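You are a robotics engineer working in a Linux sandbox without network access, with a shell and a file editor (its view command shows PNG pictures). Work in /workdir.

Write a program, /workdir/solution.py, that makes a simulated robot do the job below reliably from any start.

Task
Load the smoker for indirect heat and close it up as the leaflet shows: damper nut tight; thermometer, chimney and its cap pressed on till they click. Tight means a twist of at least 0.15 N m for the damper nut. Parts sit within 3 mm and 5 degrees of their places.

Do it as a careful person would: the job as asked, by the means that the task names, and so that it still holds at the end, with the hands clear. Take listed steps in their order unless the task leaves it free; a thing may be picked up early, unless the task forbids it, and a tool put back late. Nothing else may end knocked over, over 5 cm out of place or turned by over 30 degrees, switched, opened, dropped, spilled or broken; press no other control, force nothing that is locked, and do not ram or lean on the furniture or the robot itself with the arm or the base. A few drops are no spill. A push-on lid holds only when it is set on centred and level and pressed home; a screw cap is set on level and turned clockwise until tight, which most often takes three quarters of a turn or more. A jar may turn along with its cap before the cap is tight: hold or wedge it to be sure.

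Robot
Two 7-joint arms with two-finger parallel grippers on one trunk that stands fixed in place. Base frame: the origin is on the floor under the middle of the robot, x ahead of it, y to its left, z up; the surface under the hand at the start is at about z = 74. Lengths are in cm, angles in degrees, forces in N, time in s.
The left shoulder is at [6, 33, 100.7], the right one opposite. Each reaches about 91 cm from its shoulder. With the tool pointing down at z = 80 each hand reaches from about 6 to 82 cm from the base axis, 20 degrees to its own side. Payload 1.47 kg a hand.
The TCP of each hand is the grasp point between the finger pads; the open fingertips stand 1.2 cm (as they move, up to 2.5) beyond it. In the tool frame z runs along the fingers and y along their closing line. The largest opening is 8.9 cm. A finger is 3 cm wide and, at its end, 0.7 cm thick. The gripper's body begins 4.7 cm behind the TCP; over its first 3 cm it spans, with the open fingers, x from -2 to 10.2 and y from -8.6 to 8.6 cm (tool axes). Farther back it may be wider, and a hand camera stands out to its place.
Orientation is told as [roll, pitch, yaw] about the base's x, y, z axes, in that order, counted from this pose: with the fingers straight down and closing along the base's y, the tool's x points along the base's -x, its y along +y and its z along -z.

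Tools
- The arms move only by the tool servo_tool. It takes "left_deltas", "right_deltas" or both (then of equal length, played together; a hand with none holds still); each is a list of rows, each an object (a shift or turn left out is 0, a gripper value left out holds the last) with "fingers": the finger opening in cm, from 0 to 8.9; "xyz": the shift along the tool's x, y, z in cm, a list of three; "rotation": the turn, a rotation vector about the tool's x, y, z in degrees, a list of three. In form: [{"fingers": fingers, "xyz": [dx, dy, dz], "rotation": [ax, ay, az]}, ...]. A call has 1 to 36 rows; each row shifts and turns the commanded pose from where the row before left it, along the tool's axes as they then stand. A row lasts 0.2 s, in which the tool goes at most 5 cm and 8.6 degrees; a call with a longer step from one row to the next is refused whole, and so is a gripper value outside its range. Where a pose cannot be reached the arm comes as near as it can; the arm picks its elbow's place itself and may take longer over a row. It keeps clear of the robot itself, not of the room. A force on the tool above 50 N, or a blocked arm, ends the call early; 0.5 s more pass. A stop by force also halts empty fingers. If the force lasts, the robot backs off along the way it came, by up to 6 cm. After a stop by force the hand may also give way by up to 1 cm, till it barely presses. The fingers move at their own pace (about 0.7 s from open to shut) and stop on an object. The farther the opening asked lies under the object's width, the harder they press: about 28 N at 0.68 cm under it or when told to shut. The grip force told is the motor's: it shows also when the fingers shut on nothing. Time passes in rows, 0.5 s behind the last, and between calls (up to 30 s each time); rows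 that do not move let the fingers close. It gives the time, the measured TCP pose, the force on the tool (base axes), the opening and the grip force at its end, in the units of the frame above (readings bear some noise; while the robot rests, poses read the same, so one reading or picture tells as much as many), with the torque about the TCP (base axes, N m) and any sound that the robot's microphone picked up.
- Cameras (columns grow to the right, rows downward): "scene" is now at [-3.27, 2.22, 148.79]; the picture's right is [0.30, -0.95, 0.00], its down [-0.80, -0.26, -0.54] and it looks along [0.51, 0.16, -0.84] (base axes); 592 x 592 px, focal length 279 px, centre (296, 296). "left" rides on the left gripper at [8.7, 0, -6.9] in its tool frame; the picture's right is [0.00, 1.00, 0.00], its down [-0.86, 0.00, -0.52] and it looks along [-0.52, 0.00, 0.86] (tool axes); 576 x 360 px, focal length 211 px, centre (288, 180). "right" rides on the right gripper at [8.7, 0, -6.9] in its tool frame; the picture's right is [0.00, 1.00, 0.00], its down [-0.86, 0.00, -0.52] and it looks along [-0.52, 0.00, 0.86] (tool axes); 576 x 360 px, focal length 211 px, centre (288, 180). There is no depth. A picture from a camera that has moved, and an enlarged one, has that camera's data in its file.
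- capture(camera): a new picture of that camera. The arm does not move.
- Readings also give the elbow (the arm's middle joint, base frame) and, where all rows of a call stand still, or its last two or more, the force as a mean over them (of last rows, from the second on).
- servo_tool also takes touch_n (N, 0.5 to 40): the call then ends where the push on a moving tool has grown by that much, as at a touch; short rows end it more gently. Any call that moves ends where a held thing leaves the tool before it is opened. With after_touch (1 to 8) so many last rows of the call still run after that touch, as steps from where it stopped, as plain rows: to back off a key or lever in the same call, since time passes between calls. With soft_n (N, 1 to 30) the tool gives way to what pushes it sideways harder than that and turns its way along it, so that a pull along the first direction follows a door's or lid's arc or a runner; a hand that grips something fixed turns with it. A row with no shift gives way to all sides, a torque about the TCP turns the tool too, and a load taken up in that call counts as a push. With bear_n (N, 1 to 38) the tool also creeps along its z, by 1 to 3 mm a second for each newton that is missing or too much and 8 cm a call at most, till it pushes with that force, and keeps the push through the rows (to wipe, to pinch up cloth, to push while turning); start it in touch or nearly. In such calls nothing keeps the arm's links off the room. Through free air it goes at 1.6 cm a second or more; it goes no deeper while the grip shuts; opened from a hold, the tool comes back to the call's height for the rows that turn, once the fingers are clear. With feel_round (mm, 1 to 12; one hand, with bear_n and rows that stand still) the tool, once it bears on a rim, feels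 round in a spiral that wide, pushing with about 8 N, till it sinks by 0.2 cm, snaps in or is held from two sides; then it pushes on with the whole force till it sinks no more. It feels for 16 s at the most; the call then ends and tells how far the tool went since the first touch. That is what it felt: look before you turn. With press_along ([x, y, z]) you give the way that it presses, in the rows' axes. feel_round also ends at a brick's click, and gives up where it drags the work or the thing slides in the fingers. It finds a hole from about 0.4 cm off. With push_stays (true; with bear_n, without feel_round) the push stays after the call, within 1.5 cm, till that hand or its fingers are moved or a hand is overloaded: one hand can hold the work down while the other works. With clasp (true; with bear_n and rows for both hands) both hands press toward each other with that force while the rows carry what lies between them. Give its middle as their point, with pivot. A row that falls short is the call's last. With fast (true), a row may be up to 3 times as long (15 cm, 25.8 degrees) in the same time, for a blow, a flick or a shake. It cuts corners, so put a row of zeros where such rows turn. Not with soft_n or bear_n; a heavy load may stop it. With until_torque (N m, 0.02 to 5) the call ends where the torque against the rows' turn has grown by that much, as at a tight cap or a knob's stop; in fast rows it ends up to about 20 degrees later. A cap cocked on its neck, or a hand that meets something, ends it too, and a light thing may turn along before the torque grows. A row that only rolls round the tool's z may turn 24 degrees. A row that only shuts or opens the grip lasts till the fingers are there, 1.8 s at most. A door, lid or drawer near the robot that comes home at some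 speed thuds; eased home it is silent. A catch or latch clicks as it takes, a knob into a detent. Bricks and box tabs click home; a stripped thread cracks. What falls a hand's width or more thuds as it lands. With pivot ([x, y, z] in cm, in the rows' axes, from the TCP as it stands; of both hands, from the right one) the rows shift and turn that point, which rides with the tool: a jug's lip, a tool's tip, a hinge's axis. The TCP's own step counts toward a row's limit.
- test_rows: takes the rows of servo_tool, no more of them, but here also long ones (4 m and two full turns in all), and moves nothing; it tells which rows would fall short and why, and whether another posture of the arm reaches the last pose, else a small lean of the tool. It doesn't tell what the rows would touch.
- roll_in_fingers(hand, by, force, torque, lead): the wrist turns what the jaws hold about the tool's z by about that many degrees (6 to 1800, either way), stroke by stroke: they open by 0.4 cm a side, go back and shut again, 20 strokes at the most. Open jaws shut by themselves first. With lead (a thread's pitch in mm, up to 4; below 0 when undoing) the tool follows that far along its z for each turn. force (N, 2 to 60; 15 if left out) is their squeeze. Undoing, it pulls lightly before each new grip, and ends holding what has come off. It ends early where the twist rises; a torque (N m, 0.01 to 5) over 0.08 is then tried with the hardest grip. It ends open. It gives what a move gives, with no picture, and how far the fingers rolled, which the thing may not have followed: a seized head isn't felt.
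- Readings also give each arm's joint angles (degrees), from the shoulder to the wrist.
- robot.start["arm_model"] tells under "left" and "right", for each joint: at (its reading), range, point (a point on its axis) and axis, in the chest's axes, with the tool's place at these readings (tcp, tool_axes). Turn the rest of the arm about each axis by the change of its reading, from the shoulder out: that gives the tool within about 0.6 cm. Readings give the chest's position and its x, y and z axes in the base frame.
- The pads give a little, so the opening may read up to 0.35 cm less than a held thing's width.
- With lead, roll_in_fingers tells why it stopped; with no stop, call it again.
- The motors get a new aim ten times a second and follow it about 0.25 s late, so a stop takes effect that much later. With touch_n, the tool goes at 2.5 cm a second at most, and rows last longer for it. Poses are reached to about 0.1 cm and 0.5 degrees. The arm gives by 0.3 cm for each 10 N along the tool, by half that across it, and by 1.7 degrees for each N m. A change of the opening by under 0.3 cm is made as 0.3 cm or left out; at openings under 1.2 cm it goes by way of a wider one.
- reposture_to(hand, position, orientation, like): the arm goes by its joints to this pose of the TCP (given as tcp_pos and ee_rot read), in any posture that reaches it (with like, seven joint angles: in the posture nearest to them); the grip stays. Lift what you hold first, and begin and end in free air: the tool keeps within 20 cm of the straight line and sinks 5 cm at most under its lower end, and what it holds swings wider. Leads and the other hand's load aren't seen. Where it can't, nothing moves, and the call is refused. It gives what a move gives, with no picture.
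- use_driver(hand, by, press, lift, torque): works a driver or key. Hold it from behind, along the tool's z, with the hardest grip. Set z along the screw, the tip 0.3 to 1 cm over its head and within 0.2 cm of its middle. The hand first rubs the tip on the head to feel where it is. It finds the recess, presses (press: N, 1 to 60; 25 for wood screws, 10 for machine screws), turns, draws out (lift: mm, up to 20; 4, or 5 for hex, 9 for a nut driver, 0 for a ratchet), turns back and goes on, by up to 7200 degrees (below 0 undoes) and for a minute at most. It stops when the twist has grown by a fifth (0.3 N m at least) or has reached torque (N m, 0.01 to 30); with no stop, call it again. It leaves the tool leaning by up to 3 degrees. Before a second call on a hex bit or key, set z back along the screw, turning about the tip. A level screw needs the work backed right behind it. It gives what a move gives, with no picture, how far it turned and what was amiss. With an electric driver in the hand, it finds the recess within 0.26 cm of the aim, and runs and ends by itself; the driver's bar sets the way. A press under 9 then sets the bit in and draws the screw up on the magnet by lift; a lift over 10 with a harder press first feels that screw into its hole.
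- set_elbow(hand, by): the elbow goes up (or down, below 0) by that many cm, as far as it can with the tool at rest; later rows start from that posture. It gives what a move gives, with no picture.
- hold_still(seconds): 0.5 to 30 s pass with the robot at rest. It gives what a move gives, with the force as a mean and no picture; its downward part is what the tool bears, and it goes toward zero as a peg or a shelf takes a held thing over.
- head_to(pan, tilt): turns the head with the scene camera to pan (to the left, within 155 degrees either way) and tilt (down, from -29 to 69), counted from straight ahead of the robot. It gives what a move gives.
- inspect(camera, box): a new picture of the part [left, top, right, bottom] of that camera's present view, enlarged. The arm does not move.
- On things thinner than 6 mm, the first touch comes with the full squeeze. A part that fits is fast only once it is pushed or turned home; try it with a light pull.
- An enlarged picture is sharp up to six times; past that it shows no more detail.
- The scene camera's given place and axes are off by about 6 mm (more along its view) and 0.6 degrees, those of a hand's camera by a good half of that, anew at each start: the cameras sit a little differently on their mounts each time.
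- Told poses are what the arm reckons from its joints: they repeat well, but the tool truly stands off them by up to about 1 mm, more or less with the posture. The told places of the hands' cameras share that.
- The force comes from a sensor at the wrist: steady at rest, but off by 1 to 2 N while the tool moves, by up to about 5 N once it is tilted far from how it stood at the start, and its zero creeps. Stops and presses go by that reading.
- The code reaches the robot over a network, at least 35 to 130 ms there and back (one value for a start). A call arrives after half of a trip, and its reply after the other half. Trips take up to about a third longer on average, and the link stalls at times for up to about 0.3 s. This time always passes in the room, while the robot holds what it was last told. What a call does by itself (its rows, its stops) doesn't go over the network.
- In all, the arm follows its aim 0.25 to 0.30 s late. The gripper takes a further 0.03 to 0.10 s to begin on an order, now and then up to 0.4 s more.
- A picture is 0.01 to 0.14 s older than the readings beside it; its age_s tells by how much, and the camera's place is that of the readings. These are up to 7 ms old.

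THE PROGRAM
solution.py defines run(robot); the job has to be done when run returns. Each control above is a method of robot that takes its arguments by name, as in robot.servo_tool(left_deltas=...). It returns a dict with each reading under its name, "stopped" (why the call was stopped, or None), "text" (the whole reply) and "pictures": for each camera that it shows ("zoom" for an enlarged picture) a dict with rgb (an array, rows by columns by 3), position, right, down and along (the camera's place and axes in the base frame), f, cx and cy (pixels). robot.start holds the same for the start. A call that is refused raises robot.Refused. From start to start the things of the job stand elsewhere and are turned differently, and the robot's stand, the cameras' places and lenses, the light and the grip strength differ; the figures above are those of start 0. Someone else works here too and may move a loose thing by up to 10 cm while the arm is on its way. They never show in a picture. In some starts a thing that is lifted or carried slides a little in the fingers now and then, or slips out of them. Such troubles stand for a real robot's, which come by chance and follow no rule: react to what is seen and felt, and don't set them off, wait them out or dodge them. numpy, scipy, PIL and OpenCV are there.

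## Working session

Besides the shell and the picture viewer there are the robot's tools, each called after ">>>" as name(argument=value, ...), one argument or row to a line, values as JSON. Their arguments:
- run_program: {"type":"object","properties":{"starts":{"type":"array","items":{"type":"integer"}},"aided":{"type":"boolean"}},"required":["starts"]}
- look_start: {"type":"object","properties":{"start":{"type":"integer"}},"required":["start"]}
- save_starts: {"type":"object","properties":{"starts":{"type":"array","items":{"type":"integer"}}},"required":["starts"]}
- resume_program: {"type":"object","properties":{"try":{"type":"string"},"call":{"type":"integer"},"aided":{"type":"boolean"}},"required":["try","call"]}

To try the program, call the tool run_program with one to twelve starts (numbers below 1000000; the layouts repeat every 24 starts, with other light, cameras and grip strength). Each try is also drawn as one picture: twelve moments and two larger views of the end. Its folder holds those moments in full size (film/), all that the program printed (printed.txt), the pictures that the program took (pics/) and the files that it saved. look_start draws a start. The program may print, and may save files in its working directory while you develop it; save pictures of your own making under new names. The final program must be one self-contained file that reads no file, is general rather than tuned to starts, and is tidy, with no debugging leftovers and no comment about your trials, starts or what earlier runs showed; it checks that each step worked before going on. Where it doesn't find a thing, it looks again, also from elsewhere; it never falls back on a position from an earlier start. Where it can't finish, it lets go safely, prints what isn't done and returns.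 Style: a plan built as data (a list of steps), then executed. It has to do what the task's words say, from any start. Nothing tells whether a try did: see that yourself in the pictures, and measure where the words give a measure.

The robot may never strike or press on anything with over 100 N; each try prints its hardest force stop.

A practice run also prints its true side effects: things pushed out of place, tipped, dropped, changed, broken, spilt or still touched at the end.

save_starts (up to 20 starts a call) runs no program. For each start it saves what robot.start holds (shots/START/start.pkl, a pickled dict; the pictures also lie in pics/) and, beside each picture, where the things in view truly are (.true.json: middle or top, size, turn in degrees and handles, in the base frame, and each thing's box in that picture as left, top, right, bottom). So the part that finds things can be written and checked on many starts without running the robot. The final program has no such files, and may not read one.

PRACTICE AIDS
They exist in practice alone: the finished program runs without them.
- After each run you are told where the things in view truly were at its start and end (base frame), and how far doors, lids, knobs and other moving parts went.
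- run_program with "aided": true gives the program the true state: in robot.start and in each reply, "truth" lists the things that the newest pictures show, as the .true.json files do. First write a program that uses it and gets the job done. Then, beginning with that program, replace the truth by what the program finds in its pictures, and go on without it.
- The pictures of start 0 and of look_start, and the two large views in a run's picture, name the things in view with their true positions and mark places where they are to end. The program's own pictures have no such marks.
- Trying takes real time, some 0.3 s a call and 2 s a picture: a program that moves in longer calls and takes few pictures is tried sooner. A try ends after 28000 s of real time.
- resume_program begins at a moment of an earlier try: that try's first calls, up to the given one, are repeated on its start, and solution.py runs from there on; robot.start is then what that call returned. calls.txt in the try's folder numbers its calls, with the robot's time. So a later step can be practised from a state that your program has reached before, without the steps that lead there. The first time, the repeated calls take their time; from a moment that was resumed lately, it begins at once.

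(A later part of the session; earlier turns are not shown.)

```bash
cd /workdir; cat src/50_planning*; cat dev/e3.py; cat dev/hook.py
```

```text
# ---------------------------------------------------------------------------------------- planning

MAX_TILT = 70                     # of the tool near the bench
HEAD_ROOM = 2.5                   # the hand comes straight down to a part, and leaves it, from at least this height


class Relief:
    """The height of the things that stand about (the bench is the first): coarsely, or finely close to a point."""

    def __init__(self, things, close_to=None):
        middle, half, self.cell = ((55, 10), 90, 0.5) if close_to is None else (close_to[:2], 32, 0.1)
        self.bench, self.low = things[0], np.array(middle) - half
        self.heights = np.full((int(2 * half / self.cell),) * 2, TABLE, np.float32)
        self.widened = {}
        for thing in [*things[1:], Thing(SURROUNDINGS, self.bench.pose), Thing(PILLARS, frame())]:
            shape = thing.kind.hollow or thing.kind.shape
            for solid, planes in zip(shape.solids, shape.planes):
                self.add(apply(thing.pose, solid), planes @ inverse(thing.pose))

    def add(self, solid, planes):
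        cells = (solid[:, :2] - self.low) / self.cell
        first = np.maximum(cells.min(0).round().astype(int), 0)
        last = np.minimum(cells.max(0).round().astype(int) + 1, len(self.heights))
        if np.all(last > first):
            inside = np.zeros(last - first, np.uint8)
            cv2.fillConvexPoly(inside, cv2.convexHull(((cells - first)[:, ::-1] * 16).round().astype(np.int32)), 1, shift=4)
            index = np.argwhere(inside) + first
            roof = planes[planes[:, 2] > 0.15]
            tops = (-((self.low + self.cell * index) @ roof[:, :2].T + roof[:, 3]) / roof[:, 2]).min(1)
            self.heights[tuple(index.T)] = np.maximum(self.heights[tuple(index.T)], np.minimum(tops, solid[:, 2].max()))

    def depth(self, x, y, z, margin):
        """For each row of points, how far the deepest lies under the top of what stands within the margin of it."""
        size = 2 * round(margin / self.cell) + 1
        if size not in self.widened:
            self.widened[size] = cv2.dilate(self.heights, cv2.getStructuringElement(cv2.MORPH_ELLIPSE, (size, size)))
        i, j = (np.clip((c - np.float32(low)) / self.cell + 0.5, 0, len(self.heights) - 1).astype(np.int32)
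                for c, low in zip((x, y), self.low))
        return (self.widened[size][i, j] - z).max(1)

    def lift(self, poses, points, margin):
        """How far each pose would have to rise for the points to clear everything, with a margin sideways."""
        return np.concatenate([[]] + [self.depth(*spread_out(poses[first:first + 200], points), margin)
                                      for first in range(0, len(poses), 200)])

    def arm_lift(self, arm, poses):
        x, y, z = arm.links(poses)
        return self.depth(x, y, np.where(x > 21, z, np.inf), 6) + 5

    def hand_lift(self, poses, opening, margin):
        fingers, hand = finger_points(round(opening, 1))
        return np.maximum(self.lift(poses, fingers, margin) + 0.1, self.lift(poses, hand, margin + 0.4) + 0.5)


def shelf_room(bench, poses, points):
    """How far the points keep from the shelf and the leaflet at each of the poses."""
    x, y, z = spread_out(inverse(bench.pose) @ poses, points)
    return np.max([21.9 + 0.31 * np.maximum(z - 19, 0) - x, np.abs(y) - 22.4, 15.5 - z], axis=0).min(1)


def sweep_poses(arm, start, end):
    """Poses from start to end; the tool turns the way that the last joint allows."""
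    yaws = [arm.heading(pose)[0] for pose in (start, end)]
    leans = [motion_of(pose @ DOWN @ frame(yaw=-yaw)) for pose, yaw in zip((start, end), yaws)]
    change = leans[1] - leans[0]
    count = int(max(length(change[:3]) / 2.5, np.hypot(length(change[3:]), yaws[1] - yaws[0]) / 7.5)) + 1
    return [twist(leans[0] + share * change) @ frame(yaw=yaws[0] + share * (yaws[1] - yaws[0])) @ DOWN
            for share in np.linspace(0, 1, count + 1)]


def route(arm, relief, start, end, opening, load=None):
    """Poses that lead from start to end, no higher than it takes to clear everything; None if there are none.

    load holds the points of what the hand carries, in the tool frame. Where the shelf is in the way the hand
    first draws back to a line, and the less room there is, the closer together the poses lie.
    """
    points = np.vstack([hand_points(opening), *([] if load is None else [load[::2]])])
    ends = np.array([start, end])
    allowed, room = max(1.15, *arm.strain(ends) + 0.05), shelf_room(relief.bench, ends, points).min() - 0.1
    lines = [(99, 0), *product((14, 8, 4, 0, -6, -12), (0, 12, -12))]
    for margin, (line, aside) in product((2, 1, 0.5), lines):
        backs = [min(relief.bench.pose[0, 3] + line - pose[0, 3], 0) for pose in (start, end)]
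        if line < 99 and not any(backs):
            continue
        stops = [start, *(frame(back, aside * (back < 0)) @ pose for back, pose in zip(backs, (start, end))), end]
        poses = np.array([pose for a, b in zip(stops, stops[1:]) if max(gap(a, b)) > 1e-3
                          for pose in sweep_poses(arm, a, b)] or [end])
        needed = poses[:, 2, 3] + np.maximum(relief.lift(poses, points, margin) + 0.75 * margin, relief.arm_lift(arm, poses))
        needed[[0, -1]] = np.maximum(needed[[0, -1]], poses[[0, -1], 2, 3])
        needed = maximum_filter1d(needed, 3)
        poses[:, 2, 3] = np.maximum(poses[:, 2, 3], np.minimum(np.maximum.accumulate(needed),
                                                              np.maximum.accumulate(needed[::-1])[::-1]))
        least = 0.8 * margin if margin > 0.5 else min(0.4, room)
        if arm.strain(poses).max() < allowed and shelf_room(relief.bench, poses, points).min() > least:
            poses = pace(start, [*poses, end], 1.4 * margin, 4 * margin)
            if shelf_room(relief.bench, np.array(poses), points).min() > least:
                return poses
    return None


@lru_cache
def grips_of(hold):
    """The tool poses of a hold, in the part's frame, as it closes and as it carries; and their costs."""
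    grips = []
    for (i, point), (j, depth), pitch, roll, spin, side in product(enumerate(hold.points), enumerate(hold.depths),
                                                                   hold.pitches, hold.rolls, hold.spins, hold.sides):
        if side * pitch >= 0 and (pitch or not side):
            square = frame(*point, spin) @ DOWN @ turn(x=hold.slant) @ turn(y=pitch)
            inward = frame(side, 0, depth - fingertip(hold.width))
            closing = square @ turn(x=roll) @ inward
            cost = 0.2 * i + 0.4 * j ** 2 + min(abs(pitch), 60) / 40 + abs(roll) / (5 if hold.squares else 12) + abs(side)
            cost += hold.price
            grips.append((closing, square @ inward if hold.squares else closing, cost))
    return [np.array(column) for column in zip(*grips)]


class Transfer(NamedTuple):
    cost: float
    arm: Arm
    part: Thing
    origin: np.ndarray            # where it lies
    hold: Hold
    grip: np.ndarray              # the tool in the part's frame as it closes
    carry: np.ndarray             # and as it carries the part
    opening: float                # of the fingers on their way down to the part
    goal: np.ndarray              # the part's pose at the end, as the grip suits it
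    drop: float


def release_opening(width):
    return max(width + 0.55, 1.4)


def ease(arms, relief, poses, opening):
    """For each arm, what the poses cost it; infinity where they are out of the question."""
    above = raised(poses, HEAD_ROOM)
    strain = np.array([np.where(relief.arm_lift(arm, poses) > 0, 9, np.maximum(arm.strain(poses), arm.strain(above) - 0.1))
                       for arm in arms])
    room, fine = np.zeros(len(poses)), strain.min(0) < 1
    room[fine] = np.minimum(*(shelf_room(relief.bench, tried[fine], hand_points(opening)) for tried in (poses, above)))
    cost = np.interp(room, (0.6, 1.2, 3), (4.5, 2, 0)) + (tilt_of(poses @ DOWN) / 40) ** 2 + 2 * strain ** 2
    return np.where((strain < 1) & (room > 0.6), cost, np.inf)


class Site:
    """A part among the other things, as the gripper has to fit round it at a spot."""

    def __init__(self, arms, things, part, spot):
        self.arms, self.things, self.part, self.spot = arms, things, part, spot
        others = [thing for thing in things if thing is not part]
        self.coarse, self.fine = Relief(others), Relief(others, spot)

    @cached_property
    def with_part(self):
        return Relief(self.things, self.spot)

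    def pick_costs(self, poses, width):
        """What it costs each arm to grip at the poses, and how wide to open for it."""
        costs, opening = np.full((len(self.arms), len(poses)), np.inf), np.zeros(len(poses))
        left = np.flatnonzero(tilt_of(poses @ DOWN) <= MAX_TILT)
        eased = costs.copy()
        eased[:, left] = ease(self.arms, self.coarse, poses[left], min(width + 1.8, 8.8))
        left = np.flatnonzero(np.isfinite(eased.min(0)))
        left = left[self.fine.hand_lift(poses[left], width, 0.1) <= 0]
        for room, margin, price in ((0.9, 0.5, 0), (0.6, 0.3, 0.5), (1.3, 0.3, 0.7), (0.35, 0.1, 1.5), (0.9, 0.1, 1.5)):
            wide = min(max(width + 2 * room, 1.3), 8.8)
            clear = self.with_part.hand_lift(poses[left], wide, margin) <= 0
            costs[:, left[clear]], opening[left[clear]] = eased[:, left[clear]] + price, wide
            left = left[~clear]
        return costs, opening

    def place_costs(self, poses, width, max_tilt):
        """What it costs each arm to let go at the poses, and from how much higher it has to do that."""
        price, drop = np.full(len(poses), np.inf), np.zeros(len(poses))
        left = np.flatnonzero(tilt_of(poses @ DOWN) <= max_tilt)
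        left = left[np.min([arm.strain(poses[left]) for arm in self.arms], axis=0) < 1.1]
        for margin, extra in ((0.1, 2), (0.3, 0.5), (0.5, 0)):
            lift = np.maximum(*(self.fine.hand_lift(poses[left], wide, margin) for wide in (width, release_opening(width))))
            left, lift = left[lift <= self.part.kind.may_drop], np.maximum(lift[lift <= self.part.kind.may_drop], 0)
            better = extra + 2.5 * lift < price[left]
            price[left[better]], drop[left[better]] = (extra + 2.5 * lift)[better], lift[better]
        costs, left = np.tile(price, (len(self.arms), 1)), np.flatnonzero(np.isfinite(price))
        lifted = poses[left]
        lifted[:, 2, 3] += drop[left]
        costs[:, left] += ease(self.arms, self.coarse, lifted, release_opening(width))
        return costs, drop


def transfers(arms, part, goals, things, max_tilt):
    """The ways to take a part from where it lies to one of the goal poses, which lie at one spot."""
    here, there = Site(arms, things, part, part.middle), Site(arms, things, part, goals[0][:3, 3])
    found = []
    for hold in part.kind.holds:
        closing, carrying, costs = grips_of(hold)
        closing, carrying = (part.kind.symmetries[None] @ poses[:, None] for poses in (closing, carrying))
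        pick, opening = here.pick_costs(part.pose @ closing.reshape(-1, 4, 4), hold.width)
        pick, opening = pick.reshape(len(arms), len(costs), -1), opening.reshape(len(costs), -1)
        useful = np.flatnonzero(np.isfinite(pick).any(axis=(0, 2)))
        for goal in goals if len(useful) else ():
            place, drop = there.place_costs(goal @ carrying[useful].reshape(-1, 4, 4), hold.width, max_tilt)
            place, drop = place.reshape(len(arms), len(useful), -1), drop.reshape(len(useful), -1)
            place += abs(tilt_of(goal) - tilt_of(goals[0])) / 4
            for (a, arm), (u, g) in product(enumerate(arms), enumerate(useful)):
                if np.isfinite(pick[a, g].min() + place[a, u].min()):
                    turns = arm.heading(part.pose @ closing[g])[0][:, None] - arm.heading(goal @ carrying[g])[0]
                    pairs = pick[a, g, :, None] + place[a, u] + np.abs(turns) / 300
                    i, j = np.unravel_index(pairs.argmin(), pairs.shape)
                    found.append(Transfer(costs[g] + pairs[i, j], arm, part, part.pose, hold, closing[g, i], carrying[g, i],
                                          opening[g, i], goal @ carrying[g, j] @ inverse(carrying[g, i]), drop[u, j]))
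    return found


def tipped(kind, goal):
    """A goal, and the poses in which the part may be let go over it when the fingers find no room."""
    pivot = frame(*kind.shape.middle)
    leans = [turn(**{axis: sign * kind.may_tip}) for axis, sign in product("xy", BOTH) if kind.may_tip]
    return [goal] + [goal @ pivot @ lean @ inverse(pivot) for lean in leans]


def ease_of_picking(arms, part, things):
    """What the best grip on a part costs."""
    site, best = Site(arms, things, part, part.middle), np.inf
    for hold in part.kind.holds:
        poses = part.pose @ part.kind.symmetries[None] @ grips_of(hold)[0][:, None]
        best = min(best, site.pick_costs(poses.reshape(-1, 4, 4), hold.width)[0].min())
    return best


def looking_at(point, distance, heading, elevation):
    """The tool pose whose camera looks at a point, from a heading and down by an elevation."""
    tool = frame(yaw=heading) @ turn(y=elevation - 58.8) @ DOWN
    camera = tool @ CAMERA_MOUNT
    return frame(*(point - distance * camera[:3, 2] - camera[:3, 3])) @ tool
ATTEMPTS=2
START=int(os.getcwd().split('start')[-1][:6].strip('/')) if 'start' in os.getcwd() else -1
def true_of(t):
    c=[x for x in Dev.truth if NAMES.get(x['name']) is t.kind]
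    x=min(c,key=lambda x:length(np.array(x['centre'])-t.middle)); return np.array([*x['centre'][:2],x['yaw']])
def drag(job,part,by,force,opening=0):
    sc=job.scene; bas=job.the(BASKET); arm=job.handler.touch_top(part,opening)
    arm.look(); a,b=true_of(part),true_of(bas); p0=arm.pose
    shift=bas.pose[:3,:3]@[*by,0]
    if force: arm.bear_down(force,seconds=.6)
    rows=rows_through(arm.pose,pace(arm.pose,[frame(*shift)@arm.pose],.1,2))
    arm.servo(rows+[{}],**(dict(bear_n=force,press_along=(-arm.pose[2,:3]).tolist()) if force else {})); moved=(arm.pose-p0)[:3,3]
    arm.move(raised(arm.pose,1),step=.5); arm.move(sc.hover_over(arm,arm.pose,7),step=2)
    v=arm.look(); R=bas.pose[:2,:2]; a2,b2=true_of(part),true_of(bas)
    print('DRAG',by,'F',force,'open',opening,'tilt %.0f'%tilt_of(p0@DOWN),'tool',moved[:2]@R,'part',(a2-a)[:2]@R,(a2-a)[2],'basket',(b2-b)[:2]@R,(b2-b)[2])
    sc.relocate(part,frame(*(a2[:2]-part.middle[:2]))@part.pose); sc.relocate(bas,frame(*(b2-b)[:2])@bas.pose)
def experiment(robot):
    print(os.getcwd(),START)
    job=Job(robot,PLAN); job.attempt(PLAN[0])
    if START in (28,32):
        Put.offset0=Put.offset; Put.offset=lambda s,j,p:tuple(np.minimum(Put.offset0(s,j,p),(.39,5)))
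        for s in PLAN[1:8]: job.attempt(s)
        for k,(i,by,f,o) in enumerate([(2,(.3,0),0,0),(7,(0,-.3),2,0),(3,(0,.3),5,0),(6,(.3,0),10,0),(5,(.3,0),3,2.5),(4,(0,.3),3,2.5),(2,(-.4,0),3,0),(7,(0,.4),3,3)]):
            try:
                part=job.done[PLAN[i]]; off=apply(inverse(PLAN[i].goal(job)),part.middle)[:2]; by=np.abs(by)*np.where(off>0,-1,1)
                drag(job,part,by,f,o)
            except (Setback,KeyError) as e: print('drag',e)
    else:
        job.done.update({s:None for s in PLAN[1:15]+PLAN[21:24]})
        if START==25: print('drawn',job.make_room(),job.the(FIREBOX).pose[:3,3])
        job.work()
    job.retire()
# ---- dev hook (never in the final file)
import sys, pickle, time, traceback, os
np.set_printoptions(precision=2,suppress=True,linewidth=200)
NAMES={'smoker firebox':FIREBOX,'charcoal basket':BASKET,'charcoal briquette':BRIQUETTE,'hickory stick':STICK,'heat baffle':BAFFLE,'drip pan':PAN,'cooking grate':GRATE,'peppered brisket piece':MEAT,'smoker lid':LID,'vent damper':DAMPER,'grease cup':CUP,'damper nut':NUT,'lid thermometer':THERMOMETER,'chimney pipe':PIPE,'chimney cap':CAP,'fittings board':BOARD}
class Dev: n=0; v=0; job=None; truth=None; depth=0; t=0
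LAST={}
def watch():
    held=[a.load.kind for a in Dev.job.arms if a.load] if Dev.job else []
    for x in Dev.truth:
        k=NAMES.get(x['name']); c=np.array(x['centre']); old=LAST.setdefault(x['name'],[]); most={BRIQUETTE:6,STICK:2}.get(k,1)
        if not k: continue
        d=[length(c-o) for o in old]
        if k in held or Dev.job and any(t.kind is k and t.base and length(t.middle-c)<1.5 for t in Dev.job.things) and len(old)==most==1 and min(d)>3: LAST[x['name']]=[]
        elif len(old)<most and min(d,default=9)>1: old.append(c)
        elif d and min(d)>0.35:
            seen=[np.array(y['centre']) for y in Dev.truth if y['name']==x['name']]
            i=min(range(len(old)),key=lambda i:d[i]+99*any(length(old[i]-q)<.35 for q in seen))
            print(f"  TRUTH moved {x['name']} {old[i]} -> {c} tilt {x['tilt']} call {Dev.n}"); old[i]=c
class Spy:
    def __init__(s,r): s._r=r; s.start=r.start; s.Refused=r.Refused
    def __getattr__(s,name):
        f=getattr(s._r,name)
        def g(**k):
            r=f(**k); Dev.n+=1; Dev.t=r.get('time_s',Dev.t)
            if r.get('truth'):
                Dev.truth=r['truth']; watch()
            if name=='test_rows':
                if 'short' in r['text']: print('   test:',r['text'][:260])
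            elif name not in('capture','inspect'):
                h=k.get('hand') or ('left' if 'left_deltas' in k else 'right'); rows=k.get(h+'_deltas',[])
                opt={a:(np.round(b,2).tolist() if a=='press_along' else b) for a,b in k.items() if not a.endswith('deltas') and a not in('hand','press_along')}
                ex=[l for l in r['text'].split('\n') if not l.startswith(('left_','right_','chest','head','time_s','stopped','stops so','truth')) and 'joints allow' not in l]
                st=(r['stopped'] or '').replace('the force on the tool changed by as much as was asked; the commanded pose now lies on the row\'s line, as far along as the tool got','TOUCH').replace('stopped in ','')
                print(f"   c{Dev.n} {Dev.t:.0f}s {h[0]} {name if name!='servo_tool' else len(rows)} {opt or ''} p{r[h+'_tcp_pos']} r{r[h+'_ee_rot']} F{r[h+'_contact_force']} T{r[h+'_ft_torque']} w{r[h+'_grip_width']} g{r[h+'_gripper_force']} J{np.round(r[h+'_joint angles']).astype(int).tolist()} e{r[h+'_elbow'][2]:.0f} {st} {ex or ''}".replace(', ',','))
            return r
        return g
_View=View.__init__
def vinit(s,picture,camera,opening):
    _View(s,picture,camera,opening); Dev.v+=1; s.id=Dev.v; s.path=os.path.abspath(f'v{Dev.v:03d}.pkl')
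    j=Dev.job; hand=[a.name for a in j.arms if a.camera is camera][0]
    pickle.dump(dict(picture={k:(cv2.imencode('.png',v)[1] if k=='rgb' else v) for k,v in picture.items()},hand=hand,shift=camera.shift,offset=camera.offset,opening=opening,things=[(t.kind.name,t.pose) for t in j.things],truth=Dev.truth,call=Dev.n),open(f'v{Dev.v:03d}.pkl','wb'))
View.__init__=vinit
def truth_of(t):
    c=[x for x in Dev.truth or [] if NAMES.get(x['name']) is t.kind]
    if not c: return ''
    x=min(c,key=lambda x:length(np.array(x['centre'])-t.middle)); m=t.middle-([0,0,1.25] if t.kind is FIREBOX else 0)
    return f" | truth d{m-np.array(x['centre'])} yaw {x['yaw']} tilt {x['tilt']}"
_fit=fit
def fit(things,views,*a,**k):
    if Dev.depth or len(things)!=1 or not views: return _fit(things,views,*a,**k)
    t=things[0]; m0=t.middle; p0=t.pose; _fit(things,views,*a,**k)
    print(f"  fit v{','.join(str(v.id) for v in views)} {t.kind.name} sup {t.support:.2f} at{t.middle} yaw {yaw_of(t.pose):.1f} tilt {tilt_of(t.pose):.1f} d{t.middle-m0} r{motion_of(t.pose@inverse(p0))[3:].round(1)}{truth_of(t)}")
    with open('fits.pkl','ab') as f: pickle.dump(([v.id for v in views],t.kind.name,p0,t.pose,t.support),f)
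def quiet(name,after):
    f=globals()[name]
    def g(*a,**k):
        Dev.depth+=1; t0=time.process_time()
        try: r=f(*a,**k)
        finally: Dev.depth-=1
        after(r,a,time.process_time()-t0); return r
    globals()[name]=g
def tell(t): return f"{t.kind.name} {t.middle} yaw {yaw_of(t.pose):.0f} tilt {tilt_of(t.pose):.0f} sup {t.support:.2f}"
quiet('search',lambda r,a,dt:print(f'  search {len(a[0])} least {a[-1]} {dt:.1f}s:','; '.join(tell(t) for t in r)))
def pf(r,a,dt):
    print(f'  freely v{[v.id for v in a[1]]} {dt:.1f}s',tell(a[0]),truth_of(a[0]))
    with open('fits.pkl','ab') as f: pickle.dump(([v.id for v in a[1]],a[0].kind.name,a[0].pose,a[0].pose,a[0].support),f)
quiet('pose_freely',pf)
_choose=Handler.choose
def choose(s,parts,goals,mt):
    t0=time.process_time(); r=_choose(s,parts,goals,mt); part=r.part if r else parts[0]
    print(f'  choose {time.process_time()-t0:.1f}s',tell(part),r and f"{r.arm.name} cost {r.cost:.2f} open {r.opening:.1f} drop {r.drop:.2f} tilts {tilt_of(part.pose@r.grip@DOWN):.0f}/{tilt_of(r.goal@r.carry@DOWN):.0f}/{tilt_of(r.goal):.0f} tip{apply(r.grip,[0,0,fingertip(r.hold.width)])} to {r.goal[:3,3]}"); return r
_check=Handler.check_load
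def check(s,arm,view):
    t=arm.load; m=t.kind.shape.middle; p0=arm.load_pose; Dev.depth+=1; b=support_of(t,visible_edges(t,[view],s.scene.things))
    try: _check(s,arm,view)
    finally: Dev.depth-=1
    c=[x for x in Dev.truth or [] if NAMES.get(x['name']) is t.kind]; tr=''
    if c:
        x=min(c,key=lambda x:length(np.array(x['centre'])-t.middle)); tr=f" | true{apply(inverse(view.tool),x['centre'])} tilt {x['tilt']} (est {tilt_of(t.pose):.0f})"
    print(f"  load v{view.id} {t.kind.name} at{apply(arm.load_pose,m)} s{b:.2f} {f'SLID d{apply(arm.load_pose,m)-apply(p0,m)} r{motion_of(arm.load_pose@inverse(p0))[3:].round(1)}' if p0 is not arm.load_pose else ''}{tr}")
Handler.check_load=check
Handler.choose=choose
_refit=Scene.refit
def refit(s,t,views,*a,**k):
    m0=t.middle; Dev.depth+=1
    try: r=_refit(s,t,views,*a,**k)
    finally: Dev.depth-=1
    print(f"  refit v{','.join(str(v.id) for v in views)} {t.kind.name} {'' if r else 'GONE '}s{t.support:.2f} n{len(t.views)} at{t.middle} yaw {yaw_of(t.pose):.1f} tilt {tilt_of(t.pose):.1f} d{t.middle-m0}{truth_of(t)}"); return r
Scene.refit=refit
_init=Job.__init__
def init(s,*a): _init(s,*a); Dev.job=s.scene; Dev.J=s
Job.__init__=init
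def state(job):
    I=job.scene.inventory
    return dict(things=[(t.kind.name,t.pose,t.support,I.index(t.base) if t.base else None,t.found,[getattr(v,'path',None) for v in t.views]) for t in I],cams=[(a.camera.shift,a.camera.offset,a.camera.certainty) for a in job.scene.arms],done={PLAN.index(s):I.index(t) if t else None for s,t in job.done.items()},home=[I.index(t) for t in job.home],leeway=job.leeway,call=Dev.n,v=Dev.v)
_attempt=Job.attempt
def attempt(s,step):
    i=PLAN.index(step); n=s.tries[step]+1
    print(f'== step {i} {step} call {Dev.n} t {Dev.t} real {time.time()-Dev.t0:.0f}'); pickle.dump(state(s),open(f"state{i}{'' if n==1 else '_%d'%n}.pkl",'wb'))
    return _attempt(s,step)
Job.attempt=attempt
_verify=Put.verify
def verify(step,s,part,*a,**k):
    try: return _verify(step,s,part,*a,**k)
    finally:
        c=[x for x in Dev.truth or [] if NAMES.get(x['name']) is part.kind]; b=[x for x in Dev.truth or [] if NAMES.get(x['name']) is step.onto]
        if c and b:
            x=min(c,key=lambda x:length(np.array(x['centre'])-part.middle)); B=[t for t in s.scene.inventory if t.kind is step.onto][0]
            P=nearest_turn(B.kind,frame(*b[0]['centre'][:2],b[0]['foot_top_z'][0],b[0]['yaw']),B.pose)@frame(-B.kind.shape.middle[0])
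            d=apply(inverse(P),x['centre'])-step.place-[0,0,x['size'][2]/2]
            print(f"  TRUE offset {part.kind.name} {d} yaw {(x['yaw']-b[0]['yaw']+45)%90-45:.0f} tilt {x['tilt']}")
Put.verify=verify
def restore(robot,path):
    st=pickle.load(open(path,'rb'))
    s0=pickle.load(open(os.path.dirname(path)+'/start0.pkl','rb')); pickle.dump(s0,open('start0.pkl','wb'))
    now=robot._r.hold_still(seconds=.5); robot.start={**s0,**{k:v for k,v in now.items() if k!='pictures'}}
    job=Job(robot,PLAN); sc=job.scene; I=sc.inventory; seen={}
    for a,c in zip(sc.arms,st['cams']): a.camera.shift,a.camera.offset,a.camera.certainty=c
    def view(p):
        if p not in seen:
            d=pickle.load(open(p,'rb')); d['picture']['rgb']=cv2.imdecode(d['picture']['rgb'],1); v=seen[p]=View.__new__(View); _View(v,d['picture'],sc.arms[d['hand']=='right'].camera,d['opening']); v.id=-int(p[-7:-4]); v.path=p
        return seen[p]
    for t,x in zip(I,st['things']): t.pose,t.support,t.base,t.found,t.views=x[1],x[2],None if x[3] is None else I[x[3]],x[4],[view(p) for p in x[5]]
    job.done={PLAN[i]:None if j is None else I[j] for i,j in st['done'].items()}; job.home={I[j] for j in st['home']}; job.leeway=st['leeway']
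    Dev.n=st['call']+1; return job
_run=run
def run(robot):
    sys.stdout=open('log.txt','w',buffering=1); Dev.t0=time.time(); robot=Spy(robot)
    if 'arm_model' in robot.start: pickle.dump({k:({h:{a:b for a,b in p.items() if a!='rgb'} for h,p in v.items()} if k=='pictures' else v) for k,v in robot.start.items()},open('start0.pkl','wb'))
    try: globals().get('experiment',_run)(robot)
    except Exception: traceback.print_exc(file=sys.stdout)
    print('END calls',Dev.n,'t',Dev.t,'real',round(time.time()-Dev.t0))
```

```bash
cd /workdir; cat src/30_vision*
```

```text
# ------------------------------------------------------------------------------------------ vision

class Camera:
    """A hand camera. Its offset from the told place is learnt from the pictures."""

    def __init__(self, shift=(0, 0, 0)):
        self.shift = shift            # how far its told place lies from the one that the tool's reading gives
        self.offset = np.zeros(6)
        self.certainty = np.diag(np.power([0.2, 0.2, 0.4, 0.35, 0.35, 0.35], -2))

    def learn_from_fingers(self, views):
        """Places the camera by the outline of the open fingers."""
        for reach in (0.8, 0.5, 0.3, 0.15, 0.1):
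            rows, misses, weights = [], [], []
            for view in views:
                points, along = finger_edges(view.opening)
                points = apply(view.tool, points)
                scan = Scan(view, points, along @ view.tool[:3, :3].T, reach)
                miss, strength = scan.nearest()
                rows.append(view.mount_rows(points, scan.sight))
                misses.append(miss)
                weights.append(strength * 140 / len(views))
            step, normal = solve(*map(np.concatenate, (rows, misses, weights)), 0.4 * reach, self.certainty, self.offset)
            self.offset = self.offset + step
        self.certainty = normal


def solve(rows, misses, weights, widths, prior, moved):
    """A least-squares step that ignores misses far beyond their widths, and its normal matrix."""
    step = np.zeros(len(prior))
    for _ in range(6):
        trusted = rows.T * weights / (1 + ((misses + rows @ step) / widths) ** 2) ** 2
        normal = trusted @ rows + prior
        step = -np.linalg.solve(normal, trusted @ misses + prior @ moved)
    return step, normal


class View:
    """One picture of a hand camera, with the pose of the tool that carried it."""

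    def __init__(self, picture, camera, opening):
        axes = Rotation.from_matrix(np.array([picture[k] for k in ("right", "down", "along")]).T)
        self.told = frame(*np.subtract(picture["position"], camera.shift))
        self.told[:3, :3] = axes.as_matrix()
        self.camera, self.opening, self.tool = camera, opening, self.told @ inverse(CAMERA_MOUNT)
        self.focal, self.centre = picture["f"], np.array([picture["cx"], picture["cy"]]) - 0.5
        self.image = np.sqrt(picture["rgb"].astype(np.float32)) * 16
        self.size = np.array(self.image.shape[1::-1])
        self.blind = self.cover([apply(self.tool, solid) for solid in finger_solids(opening) + [PALM]], 0.1)

    @property
    def pose(self):
        return self.told @ twist(self.camera.offset)

    @property
    def eye(self):
        return self.pose[:3, 3]

    def project(self, points):
        local = apply(inverse(self.pose), points)
        depth = np.maximum(local[..., 2], 0.3)
        return self.focal * local[..., :2] / depth[..., None] + self.centre, depth

    def cover(self, solids, margin):
        """A mask of the pixels that convex solids take up."""
        mask = np.zeros(self.size[::-1], np.uint8)
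        for solid in solids:
            pixels, depth = self.project(solid)
            if depth.max() > 1:
                rim = cv2.convexHull(np.clip(pixels, -2e4, 2e4).round().astype(np.int32))
                cv2.fillConvexPoly(mask, rim, 1)
                cv2.polylines(mask, [rim], True, 1, int(2 * margin * self.focal / np.median(depth)) + 1)
        return mask

    def shows(self, points, blind=None):
        """Which points lie in the picture and clear of the gripper."""
        pixels, depth = self.project(points)
        inside = np.all((pixels > 3) & (pixels < self.size - 4), axis=-1) & (depth > 2)
        u, v = np.where(inside[..., None], pixels, 0).round().astype(int).T
        return inside & ((self.blind if blind is None else blind)[v, u] == 0)

    def sample(self, pixels):
        pixels = pixels.astype(np.float32)
        return cv2.remap(self.image, pixels[..., 0], pixels[..., 1], cv2.INTER_LINEAR, borderMode=cv2.BORDER_REPLICATE)

    @cached_property
    def white(self):
        """The colour of the bench top: the commonest of the pale colours at the height of the table."""
        spots = np.array(list(product(np.arange(24, 86, 1.5), np.arange(-35, 60, 1.5), [TABLE])))
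        spots = spots[self.shows(spots)]
        if len(spots) < 20:
            return np.full(3, 190, np.float32)
        tones = np.log(self.sample(self.project(spots)[0][None])[0] + 1)
        pale = tones[(np.ptp(tones, axis=1) < 0.2) & (tones[:, 1] > np.percentile(tones[:, 1], 80) - 0.25)]
        return np.exp(np.median(pale if len(pale) > 5 else tones, axis=0))

    def tones(self, colours):
        """Log brightness, log red/green and log blue/green of colours against the bench top."""
        level = 2 * np.log((colours + 8) / (self.white + 8))
        return np.stack([level[..., 1], level[..., 0] - level[..., 1], level[..., 2] - level[..., 1]], axis=-1)

    def tones_at(self, points):
        points = points[self.shows(points)]
        return self.tones(self.sample(self.project(points)[0][None])[0]) if len(points) else np.zeros((0, 3))

    @cached_property
    def grain(self):
        """The size of gradient that is no more than noise."""
        return float(np.median(np.abs(cv2.Sobel(self.image[..., 1], cv2.CV_32F, 1, 0)))) / 8

    def mount_rows(self, points, sight):
        """How the points' distances from their planes of sight change with the camera's offset."""
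        axes = self.pose[:3, :3]
        return -np.c_[sight @ axes, np.radians(np.cross(points - self.eye, sight)) @ axes]


class Scan:
    """What a view shows across model edges, up to reach to either side of them."""

    def __init__(self, view, points, along, reach):
        self.sight = unit(np.cross(points - view.eye, along))
        pixels, depth = view.project(points)
        tangent = unit(view.project(points + 0.01 * along)[0] - pixels)
        normal = np.c_[-tangent[:, 1], tangent[:, 0]]
        per_cm = np.sum((view.project(points + 0.01 * self.sight)[0] - pixels) * normal, axis=1) / 0.01
        pixel = np.median(depth) / view.focal
        scale = max(1.0, 0.03 / pixel)
        self.blur = np.hypot(0.6 * pixel, 0.04)
        self.pitch = 0.5 * scale / per_cm                  # cm along the normal of the plane of sight per sample
        self.span = max(2 * reach / pixel / scale, 3)
        self.steps = np.arange(-int(self.span) - 9, int(self.span) + 10)
        grid = pixels[:, None, None] + scale * (0.5 * self.steps[:, None, None] * normal[:, None, None]
                                                + np.arange(-2, 3)[:, None] * tangent[:, None, None])
        strips = view.sample(grid.reshape(len(points), -1, 2)).reshape(len(points), -1, 5, 3)
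        self.slope = slope = 2 * length(gaussian_filter1d(strips.mean(2), 1.8, axis=1, order=1))
        drift = length(strips[:, :, 3:].mean(2) - strips[:, :, :2].mean(2)) / 3
        crisp = np.maximum(slope - np.minimum(np.roll(slope, 6, 1), np.roll(slope, -6, 1)), 0) ** 2
        peak = (slope > np.roll(slope, 1, 1)) & (slope >= np.roll(slope, -1, 1)) & (np.abs(self.steps) <= self.span)
        self.strength = peak * crisp / (crisp + (1 + 1.5 * view.grain) ** 2 + 2 * drift ** 2)

    def nearest(self):
        """How far each point lies from the likeliest edge across it, and how clear that edge is."""
        merit = self.strength * self.slope ** 0.2 * np.exp(-1.4 * (self.steps / self.span) ** 2)
        rows, best = np.arange(len(merit)), np.clip(merit.argmax(1), 1, len(self.steps) - 2)
        before, top, after = (self.slope[rows, best + k] for k in (-1, 0, 1))
        between = 0.5 * np.clip((before - after) / (before - 2 * top + after - 1e-9), -1, 1)
        return -(self.steps[best] + between) * self.pitch, self.strength[rows, best]

    def votes(self, shifts, width):
        """How clear an edge each point would lie on after each of the shifts (one column for each)."""
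        sigma = max(width, self.blur) / np.median(np.abs(self.pitch))
        spread = self.strength.copy()
        for k in range(1, int(2 * sigma) + 2):
            fall = np.exp(-0.5 * (k / sigma) ** 2)
            spread = np.maximum(spread, fall * np.maximum(np.roll(self.strength, k, 1), np.roll(self.strength, -k, 1)))
        index = np.clip(np.rint(shifts / self.pitch[:, None]).astype(int) - self.steps[0], 0, len(self.steps) - 1)
        return np.take_along_axis(spread, index, axis=1)


def hidden_by(things, points, eye):
    hidden = np.zeros(len(points), bool)
    for thing in things:
        rays, to_middle = eye - points, thing.middle - points
        share = np.clip(np.sum(rays * to_middle, axis=1) / np.sum(rays ** 2, axis=1), 0, 1)
        index = np.flatnonzero((length(to_middle - share[:, None] * rays) < thing.kind.shape.radius) & ~hidden)
        if len(index):
            into = inverse(thing.pose)
            hidden[index] = thing.kind.shape.hides(apply(into, points[index]), apply(into, eye))
    return hidden


def visible_edges(thing, views, others, most=400):
    """For each view that shows the thing: edge points in its own frame, their directions and lengths."""
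    edges, others = {}, [other for other in others if other is not thing]
    for view in views:
        if view.shows(apply(thing.pose, thing.kind.shape.surface)).any():
            points, along, span = thing.trace or thing.kind.shape.outline(apply(inverse(thing.pose), view.eye))
            index = np.flatnonzero(view.shows(apply(thing.pose, points)))
            stride = len(index) // most + 1
            index = index[::stride]
            index = index[~hidden_by(others, apply(thing.pose, points[index]), view.eye)]
            if len(index) > 5:
                edges[view] = points[index], along[index], span[index] * stride
    return edges


ON_TABLE = (2, 2, 0.001, 0.01, 0.01, 20)
ANY_WAY = (1, 1, 1, 15, 15, 20)
DICE = np.random.default_rng(0).uniform(-1, 1, (700, 6)) * np.r_[0, np.ones(699)][:, None]


def scans_of(thing, edges, reach, axes):
    """For each view: its scan of the thing's edges, their lengths, and how a motion shifts each across itself."""
    for view, (points, along, span) in edges.items():
        points = apply(thing.pose, points)
        scan = Scan(view, points, along @ thing.pose[:3, :3].T, reach)
        yield view, scan, span, np.c_[scan.sight @ axes, np.radians(np.cross(points - thing.middle, scan.sight)) @ axes]


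def nudge(thing, motion, axes):
    pivot = frame(*thing.middle)
    thing.pose = pivot @ twist(np.r_[axes @ motion[:3], axes @ motion[3:]]) @ inverse(pivot) @ thing.pose


def vote(thing, edges, spread, reach, axes):
    """The motion, up to reach, that puts most of the thing's edges on edges in the views."""
    scans = list(scans_of(thing, edges, 1.5 * reach, axes))
    scope = np.minimum(1.5 * np.array(spread), np.repeat([reach, np.degrees(reach / thing.kind.shape.radius)], 3))
    motions = DICE * scope
    for width in (reach / 5, 0):
        tally = sum((span / scan.blur) @ scan.votes(rows @ motions.T, width) for _, scan, span, rows in scans)
        ranked = motions[np.argsort(-tally * (1 - 0.01 * np.sum(np.square(motions / spread), axis=1)))]
        motions = np.resize(ranked[:10], DICE.shape) + 0.22 * DICE * scope
    return ranked[0]


def fit(things, views, others=(), spread=ON_TABLE, reach=0.7, axes=np.eye(3), calibrate=False, most=400):
    """Moves the things, by up to about reach, till their edges lie on those in the views.

    spread tells how far each may be off, along and about the given axes. With calibrate the
    cameras' offsets are improved too.
    """
    cameras = list(dict.fromkeys(view.camera for view in views)) if calibrate else []
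    prior = block_diag(*[np.diag(np.power(spread, -2.0))] * len(things), *(camera.certainty for camera in cameras))
    moved = np.zeros((len(things) + len(cameras), 6))
    for i, thing in enumerate(things):
        edges = visible_edges(thing, views, others, min(most, 120))
        if edges and not calibrate:
            moved[i] = vote(thing, edges, spread, reach, axes)
            nudge(thing, moved[i], axes)
    edges = [visible_edges(thing, views, others, most) for thing in things]
    for reach in (0.4, 0.3, 0.2, 0.12, 0.08) if calibrate else (0.2, 0.12, 0.08):
        terms = []
        for i, thing in enumerate(things):
            for view, scan, span, own in scans_of(thing, edges[i], reach, axes):
                miss, strength = scan.nearest()
                rows = np.zeros((len(miss), *moved.shape))
                rows[:, i] = own
                if calibrate:
                    points = apply(thing.pose, edges[i][view][0])
                    rows[:, len(things) + cameras.index(view.camera)] = view.mount_rows(points, scan.sight)
                terms.append((rows.reshape(len(miss), -1), miss, strength * span / scan.blur ** 2 / np.sqrt(1 + span.sum() / 10),
                              np.full(len(miss), max(0.35 * reach, 1.3 * scan.blur))))
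        if not terms:
            break
        step, normal = solve(*map(np.concatenate, zip(*terms)), prior, moved.ravel())
        moved += step.reshape(-1, 6)
        for thing, motion in zip(things, step.reshape(-1, 6)):
            nudge(thing, motion, axes)
        for camera, motion in zip(cameras, step.reshape(-1, 6)[len(things):]):
            camera.offset = camera.offset + motion
    for thing, seen in zip(things, edges):
        thing.support = support_of(thing, seen)
    for k, camera in enumerate(cameras, len(things)):
        own = slice(6 * k, 6 * k + 6)
        camera.certainty = inverse(inverse(normal)[own, own] + np.diag(np.repeat([0.01, 0.03], 3) ** 2))


def support_of(thing, edges):
    """The share of the thing's visible edges that the views bear out. A glimpse of it counts for little."""
    found = seen = most = 0.0
    for _, scan, span, _ in scans_of(thing, edges, 0.15, np.eye(3)):
        miss, strength = scan.nearest()
        found += np.sum(span * strength * np.exp(-0.5 * (miss / (1.5 * scan.blur)) ** 2)) / scan.blur
        seen += span.sum() / scan.blur
        most = max(most, span.sum())
    return found / (seen + 1e-9) * min(1.0, most / (2.5 * thing.kind.shape.radius))


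def trace_of(thing, view, others):
    """The thing's edges as a view shows them: each model point is moved onto the edge next to it."""
    edges = visible_edges(Thing(thing.kind, thing.pose), [view], others)
    for _, scan, span, _ in scans_of(thing, edges, 0.2, np.eye(3)):
        (points, along, _), (miss, strength) = edges[view], scan.nearest()
        return points - miss[:, None] * scan.sight @ thing.pose[:3, :3], along, span * strength


def tone_of(thing, views, others=()):
    """The median tone of a thing's upper side in the views."""
    points = apply(thing.pose, thing.kind.shape.middle + 0.8 * (top_points(thing.kind, thing.pose) - thing.kind.shape.middle))
    others = [other for other in others if other is not thing]
    tones = np.vstack([view.tones_at(points[~hidden_by(others, points, view.eye)]) for view in views])
    return np.median(tones, axis=0) if len(tones) else np.zeros(3)


def top_points(kind, pose):
    """Points of the surface that show from above, in the kind's own frame."""
    points = kind.shape.surface
    points = points[~kind.shape.hides(points, apply(inverse(pose), pose[:3, 3] + (0, 0, 500)))]
    return points[::len(points) // 60 + 1]


def tone_match(kind, tones):
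    return 1 / (1 + 0.25 * np.sum(np.square((tones - np.float32(kind.tone)) / np.float32([0.5, 0.12, 0.15])), axis=-1))


class Sweep:
    """The views laid over each other on level planes, where a part's outline shows at its own height."""

    CELL, STEP, TURNS = 0.3, 0.5, 8

    def __init__(self, views, low, high, masked=()):
        self.low = np.array(low, float)
        self.size = tuple(((np.array(high) - low) / self.CELL).astype(int))
        self.views = [(v, 1 - (v.blind | v.cover(masked, 0.2))) for v in views]
        self.levels = {}

    def level(self, z):
        """Edge strength by direction, and tone, on the plane nearest to z."""
        key = round((z - TABLE) / self.STEP)
        if key not in self.levels:
            self.levels[key] = self.merge(TABLE + key * self.STEP)
        return self.levels[key]

    def merge(self, z):
        cells = np.array([[0, self.CELL, self.low[0]], [self.CELL, 0, self.low[1]], [0, 0, z], [0, 0, 1]])
        x, y = np.meshgrid(*(low + self.CELL * np.arange(n, dtype=np.float32) for low, n in zip(self.low, self.size)),
                           indexing="ij")
        total, weights = np.zeros((*self.size, 5), np.float32), np.zeros(self.size, np.float32)
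        for view, free in self.views:
            lens = np.array([[view.focal, 0, view.centre[0]], [0, view.focal, view.centre[1]], [0, 0, 1]])
            warp = lens @ inverse(view.pose)[:3] @ cells
            eye = view.eye
            blurred = cv2.GaussianBlur(view.image, None, max(0.4, 0.4 * self.CELL * view.focal / (eye[2] - z)))
            flat = cv2.warpPerspective(blurred, warp, self.size[::-1], flags=cv2.WARP_INVERSE_MAP | cv2.INTER_LINEAR)
            valid = cv2.warpPerspective(free, warp, self.size[::-1], flags=cv2.WARP_INVERSE_MAP | cv2.INTER_NEAREST)
            ahead = (x - eye[0]) * view.pose[0, 2] + (y - eye[1]) * view.pose[1, 2] + (z - eye[2]) * view.pose[2, 2] > 2
            steep = (eye[2] - z) ** 2 / ((x - eye[0]) ** 2 + (y - eye[1]) ** 2 + (eye[2] - z) ** 2)
            weight = (cv2.erode(valid, None) * ahead * steep ** 2).astype(np.float32)
            dx, dy = cv2.Sobel(flat, cv2.CV_32F, 0, 1) / 8, cv2.Sobel(flat, cv2.CV_32F, 1, 0) / 8
            xx, yy, xy = (cv2.transform(p, np.ones((1, 3))) for p in (dx * dx, dy * dy, dx * dy))
            energy = xx + yy + 15
            total += weight[..., None] * np.dstack([(xx - yy) / energy, 2 * xy / energy, view.tones(flat)])
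            weights += weight
        cos, sin = (cv2.GaussianBlur(total[..., k] / (weights + 0.1), None, 0.7) for k in (0, 1))
        doubled = 2 * np.pi * np.arange(self.TURNS) / self.TURNS
        return ([np.float32(np.cos(a)) * cos + np.float32(np.sin(a)) * sin for a in doubled],
                total[..., 2:] / (weights[..., None] + 1e-6))

    def gather(self, total, plane, point):
        """Adds what the plane holds at an offset from each cell."""
        shifts = np.round(point[:2] / self.CELL).astype(int)
        if np.all(np.abs(shifts) < self.size):
            to = tuple(slice(max(-s, 0), n - max(s, 0)) for s, n in zip(shifts, self.size))
            source = tuple(slice(max(s, 0), n - max(-s, 0)) for s, n in zip(shifts, self.size))
            total[to] += plane[source]

    def candidates(self, kind, rest, count, yaws=None):
        """The likeliest poses of a kind that lies in a rest pose (which holds its height), with their scores."""
        shape = kind.shape
        points, along, span = shape.outline(apply(inverse(rest), apply(rest, shape.middle) + (0, 0, 300)))
        points, along = apply(rest, points), along @ rest[:3, :3].T
        span = span * (np.abs(along[:, 2]) < 0.8)
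        chosen = np.searchsorted(np.cumsum(span), (np.arange(90) + 0.5) / 90 * span.sum())
        points, along = points[chosen], along[chosen]
        tops = apply(rest, shape.middle + 0.7 * (top_points(kind, rest)[::4] - shape.middle))
        height = np.percentile(points[:, 2], 70)
        likeness = tone_match(kind, self.level(height)[1])
        if yaws is None:
            arc = 360 if rest[2, 2] < 0.99 else 360 / kind.fold if kind.fold else 0
            yaws = np.linspace(0, arc, int(arc / min(15, 40 / shape.radius)) + 1, endpoint=False)
        best, best_yaw = np.full(self.size, -1, np.float32), np.zeros(self.size, np.float32)
        for yaw in yaws:
            edges, tones = np.zeros(self.size, np.float32), np.zeros(self.size, np.float32)
            directions = np.arctan2(along[:, 1], along[:, 0]) + np.radians(yaw + 90)
            for point, direction in zip(apply(frame(yaw=yaw), points), directions):
                self.gather(edges, self.level(point[2])[0][round(direction / np.pi * self.TURNS) % self.TURNS], point)
            for point in apply(frame(yaw=yaw), tops):
                self.gather(tones, likeness, point)
            score = (edges / len(points) + 0.05) * tones / len(tops)
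            best_yaw[score > best] = yaw
            np.maximum(best, score, out=best)
        peaks = np.argwhere(best == cv2.dilate(best, np.ones((9, 9), np.uint8)))
        peaks = peaks[np.argsort(-best[tuple(peaks.T)])[:count]]
        return [(best[i, j], frame(*(self.low + self.CELL * np.array([i, j])), 0, best_yaw[i, j]) @ rest) for i, j in peaks]


def find_bench(views):
    """Of the rectangles whose edges the views show, the one that is palest within against without."""
    def paleness(pose, beyond):
        x, y = 32.8 + beyond, 49 + beyond
        line = np.linspace([(-x, -y, 0), (-x, -y, 0), (-x, y, 0)], [(-x, y, 0), (0, -y, 0), (0, y, 0)], 40)
        return tone_match(BENCH, np.vstack([view.tones_at(apply(pose, line.reshape(-1, 3))) for view in views])).mean()

    guesses = Sweep(views, (15, -60), (100, 80)).candidates(BENCH, frame(z=TABLE), 20, [0])
    bench = Thing(BENCH, max(guesses, key=lambda guess: guess[0] * (paleness(guess[1], -1.2) - paleness(guess[1], 1.2)))[1])
    fit([bench], views)
    return bench.pose


def overlap(a, b):
    """The larger share of one thing that lies within the other's hull."""
    if length(a.middle - b.middle) > a.kind.shape.radius + b.kind.shape.radius:
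        return 0.0
    shares = []
    for one, other in ((a, b), (b, a)):
        points, planes = one.kind.shape.surface, other.kind.shape.hull_planes
        points = apply(inverse(other.pose) @ one.pose, points[::len(points) // 150 + 1])
        shares.append(np.mean((points @ planes[:, :3].T + planes[:, 3]).max(1) < -0.1))
    return max(shares)


def best_views(views, point, count):
    """The views that show a point from nearest and steepest."""
    def worth(view):
        ray = view.eye - point
        return view.shows(point + block(-2, 2, -2, 2, 0, 0)).mean() * view.focal * ray[2] / (ray @ ray)
    return sorted(views, key=worth, reverse=True)[:count]


def search(kinds, views, known, low, high, floors, least):
    """Finds things of the listed kinds between the corners low and high, if their merit reaches least.

    floors lists the level surfaces that they may lie on, as (the thing it belongs to, height).
    """
    solid = [t for t in known if all(t is not owner for owner, _ in floors) and t.kind is not BENCH]
    masked = [apply(t.pose, t.kind.shape.hull) for t in solid]
    masked += [apply(t.pose, part) for t in known if t.kind is BENCH
               for part in OVERHANG + BENCH_EDGES + SURROUNDINGS.shape.solids[1:]]
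    sweep, options = Sweep(views, low, high, masked), []
    for kind in dict.fromkeys(kinds):
        guesses = [(score, Thing(kind, pose)) for (owner, height), rest in product(floors, kind.rests)
                   for score, pose in sweep.candidates(kind, raised(rest, height), 20)
                   if lies_over(apply(pose, kind.shape.middle), owner)]
        guesses = [thing for _, thing in sorted(guesses, key=lambda guess: -guess[0])
                   if all(overlap(thing, other) < 0.15 for other in solid)]
        for guess in guesses[:kinds.count(kind) + (2 if kind.shape.radius > 6 else 7)]:
            near = best_views(views, guess.middle, 5)
            options += [weigh(Thing(kind, guess.pose @ mistake), near, known) for mistake in kind.mistakes]
            if any(owner.kind is BOARD and lies_over(guess.middle, owner) for owner, _ in floors):
                options.append(weigh(guess, near, known, ANY_WAY))
    found, missing = [], list(kinds)
    for merit, thing in sorted(options, key=lambda option: -option[0]):
        if merit > least and thing.kind in missing and all(overlap(thing, other) < 0.15 for other in found + solid):
            found.append(thing)
            missing.remove(thing.kind)
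    return found


def weigh(thing, views, known, spread=ON_TABLE):
    """Fits a guess, and returns its merit with it."""
    fit([thing], views, known, spread)
    merit = thing.support * tone_match(thing.kind, tone_of(thing, views, known)) ** 0.5
    if thing.kind.details:
        details = Thing(Kind("details", thing.kind.details), thing.pose)
        merit *= 0.7 + 0.6 * support_of(details, visible_edges(details, views, [*known, thing]))
    return merit * (1 if spread is ON_TABLE else 0.9), thing


def lies_over(point, owner):
    shape = owner.kind.shape
    beyond = np.abs(apply(inverse(owner.pose), point) - shape.middle) - np.ptp(shape.corners, axis=0) / 2
    return np.all(beyond[:2] < ((0, 10) if owner.kind is BENCH else 2))


def straighten(thing):
    """Turns a round thing about its own axis so that its y lies level, as grips on a lying part need it."""
    if thing.kind.fold == 0 and np.hypot(*thing.pose[2, :2]) > 0.05:
        thing.pose = thing.pose @ frame(yaw=np.degrees(np.arctan2(thing.pose[2, 1], thing.pose[2, 0])))


def pose_freely(thing, views, known, heights):
    """Fits a small thing that may lie any way, trying many tilts; a rest on one of the heights is preferred."""
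    kind, options = thing.kind, []
    for tilt in (0, 25, 50, 75, 100, 130, 180):
        for heading in np.arange(0, 360, 45 if 0 < tilt < 180 else 360):
            lean = frame(yaw=heading) @ turn(y=tilt) @ frame(yaw=yaw_of(thing.pose) - heading)
            guess = Thing(kind, frame(*thing.middle) @ lean @ frame(*-kind.shape.middle))
            fit([guess], views, known, ANY_WAY, 0.8, most=80)
            options.append(guess)
    options = sorted(options, key=lambda guess: -guess.support)[:4]
    for guess in options:
        fit([guess], views, known, ANY_WAY, 0.3)
    best = max(options, key=lambda guess: guess.support)
    thing.pose, thing.support = best.pose, 0.93 * best.support
    for guess, flip, rest, height in product(options[:2], kind.flips, kind.rests, heights):
        pose = guess.pose @ flip
        if abs(tilt_of(pose) - tilt_of(rest)) < 12:
            heading = np.degrees(np.arctan2(pose[1, 2], pose[0, 2])) if tilt_of(rest) else yaw_of(pose)
            resting = Thing(kind, frame(*guess.middle[:2], height, heading) @ rest)
            if abs(resting.middle[2] - guess.middle[2]) < 0.5:
                fit([resting], views, known, ON_TABLE, 0.3)
                if resting.support > thing.support:
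                    thing.pose, thing.support = resting.pose, resting.support
    straighten(thing)
```

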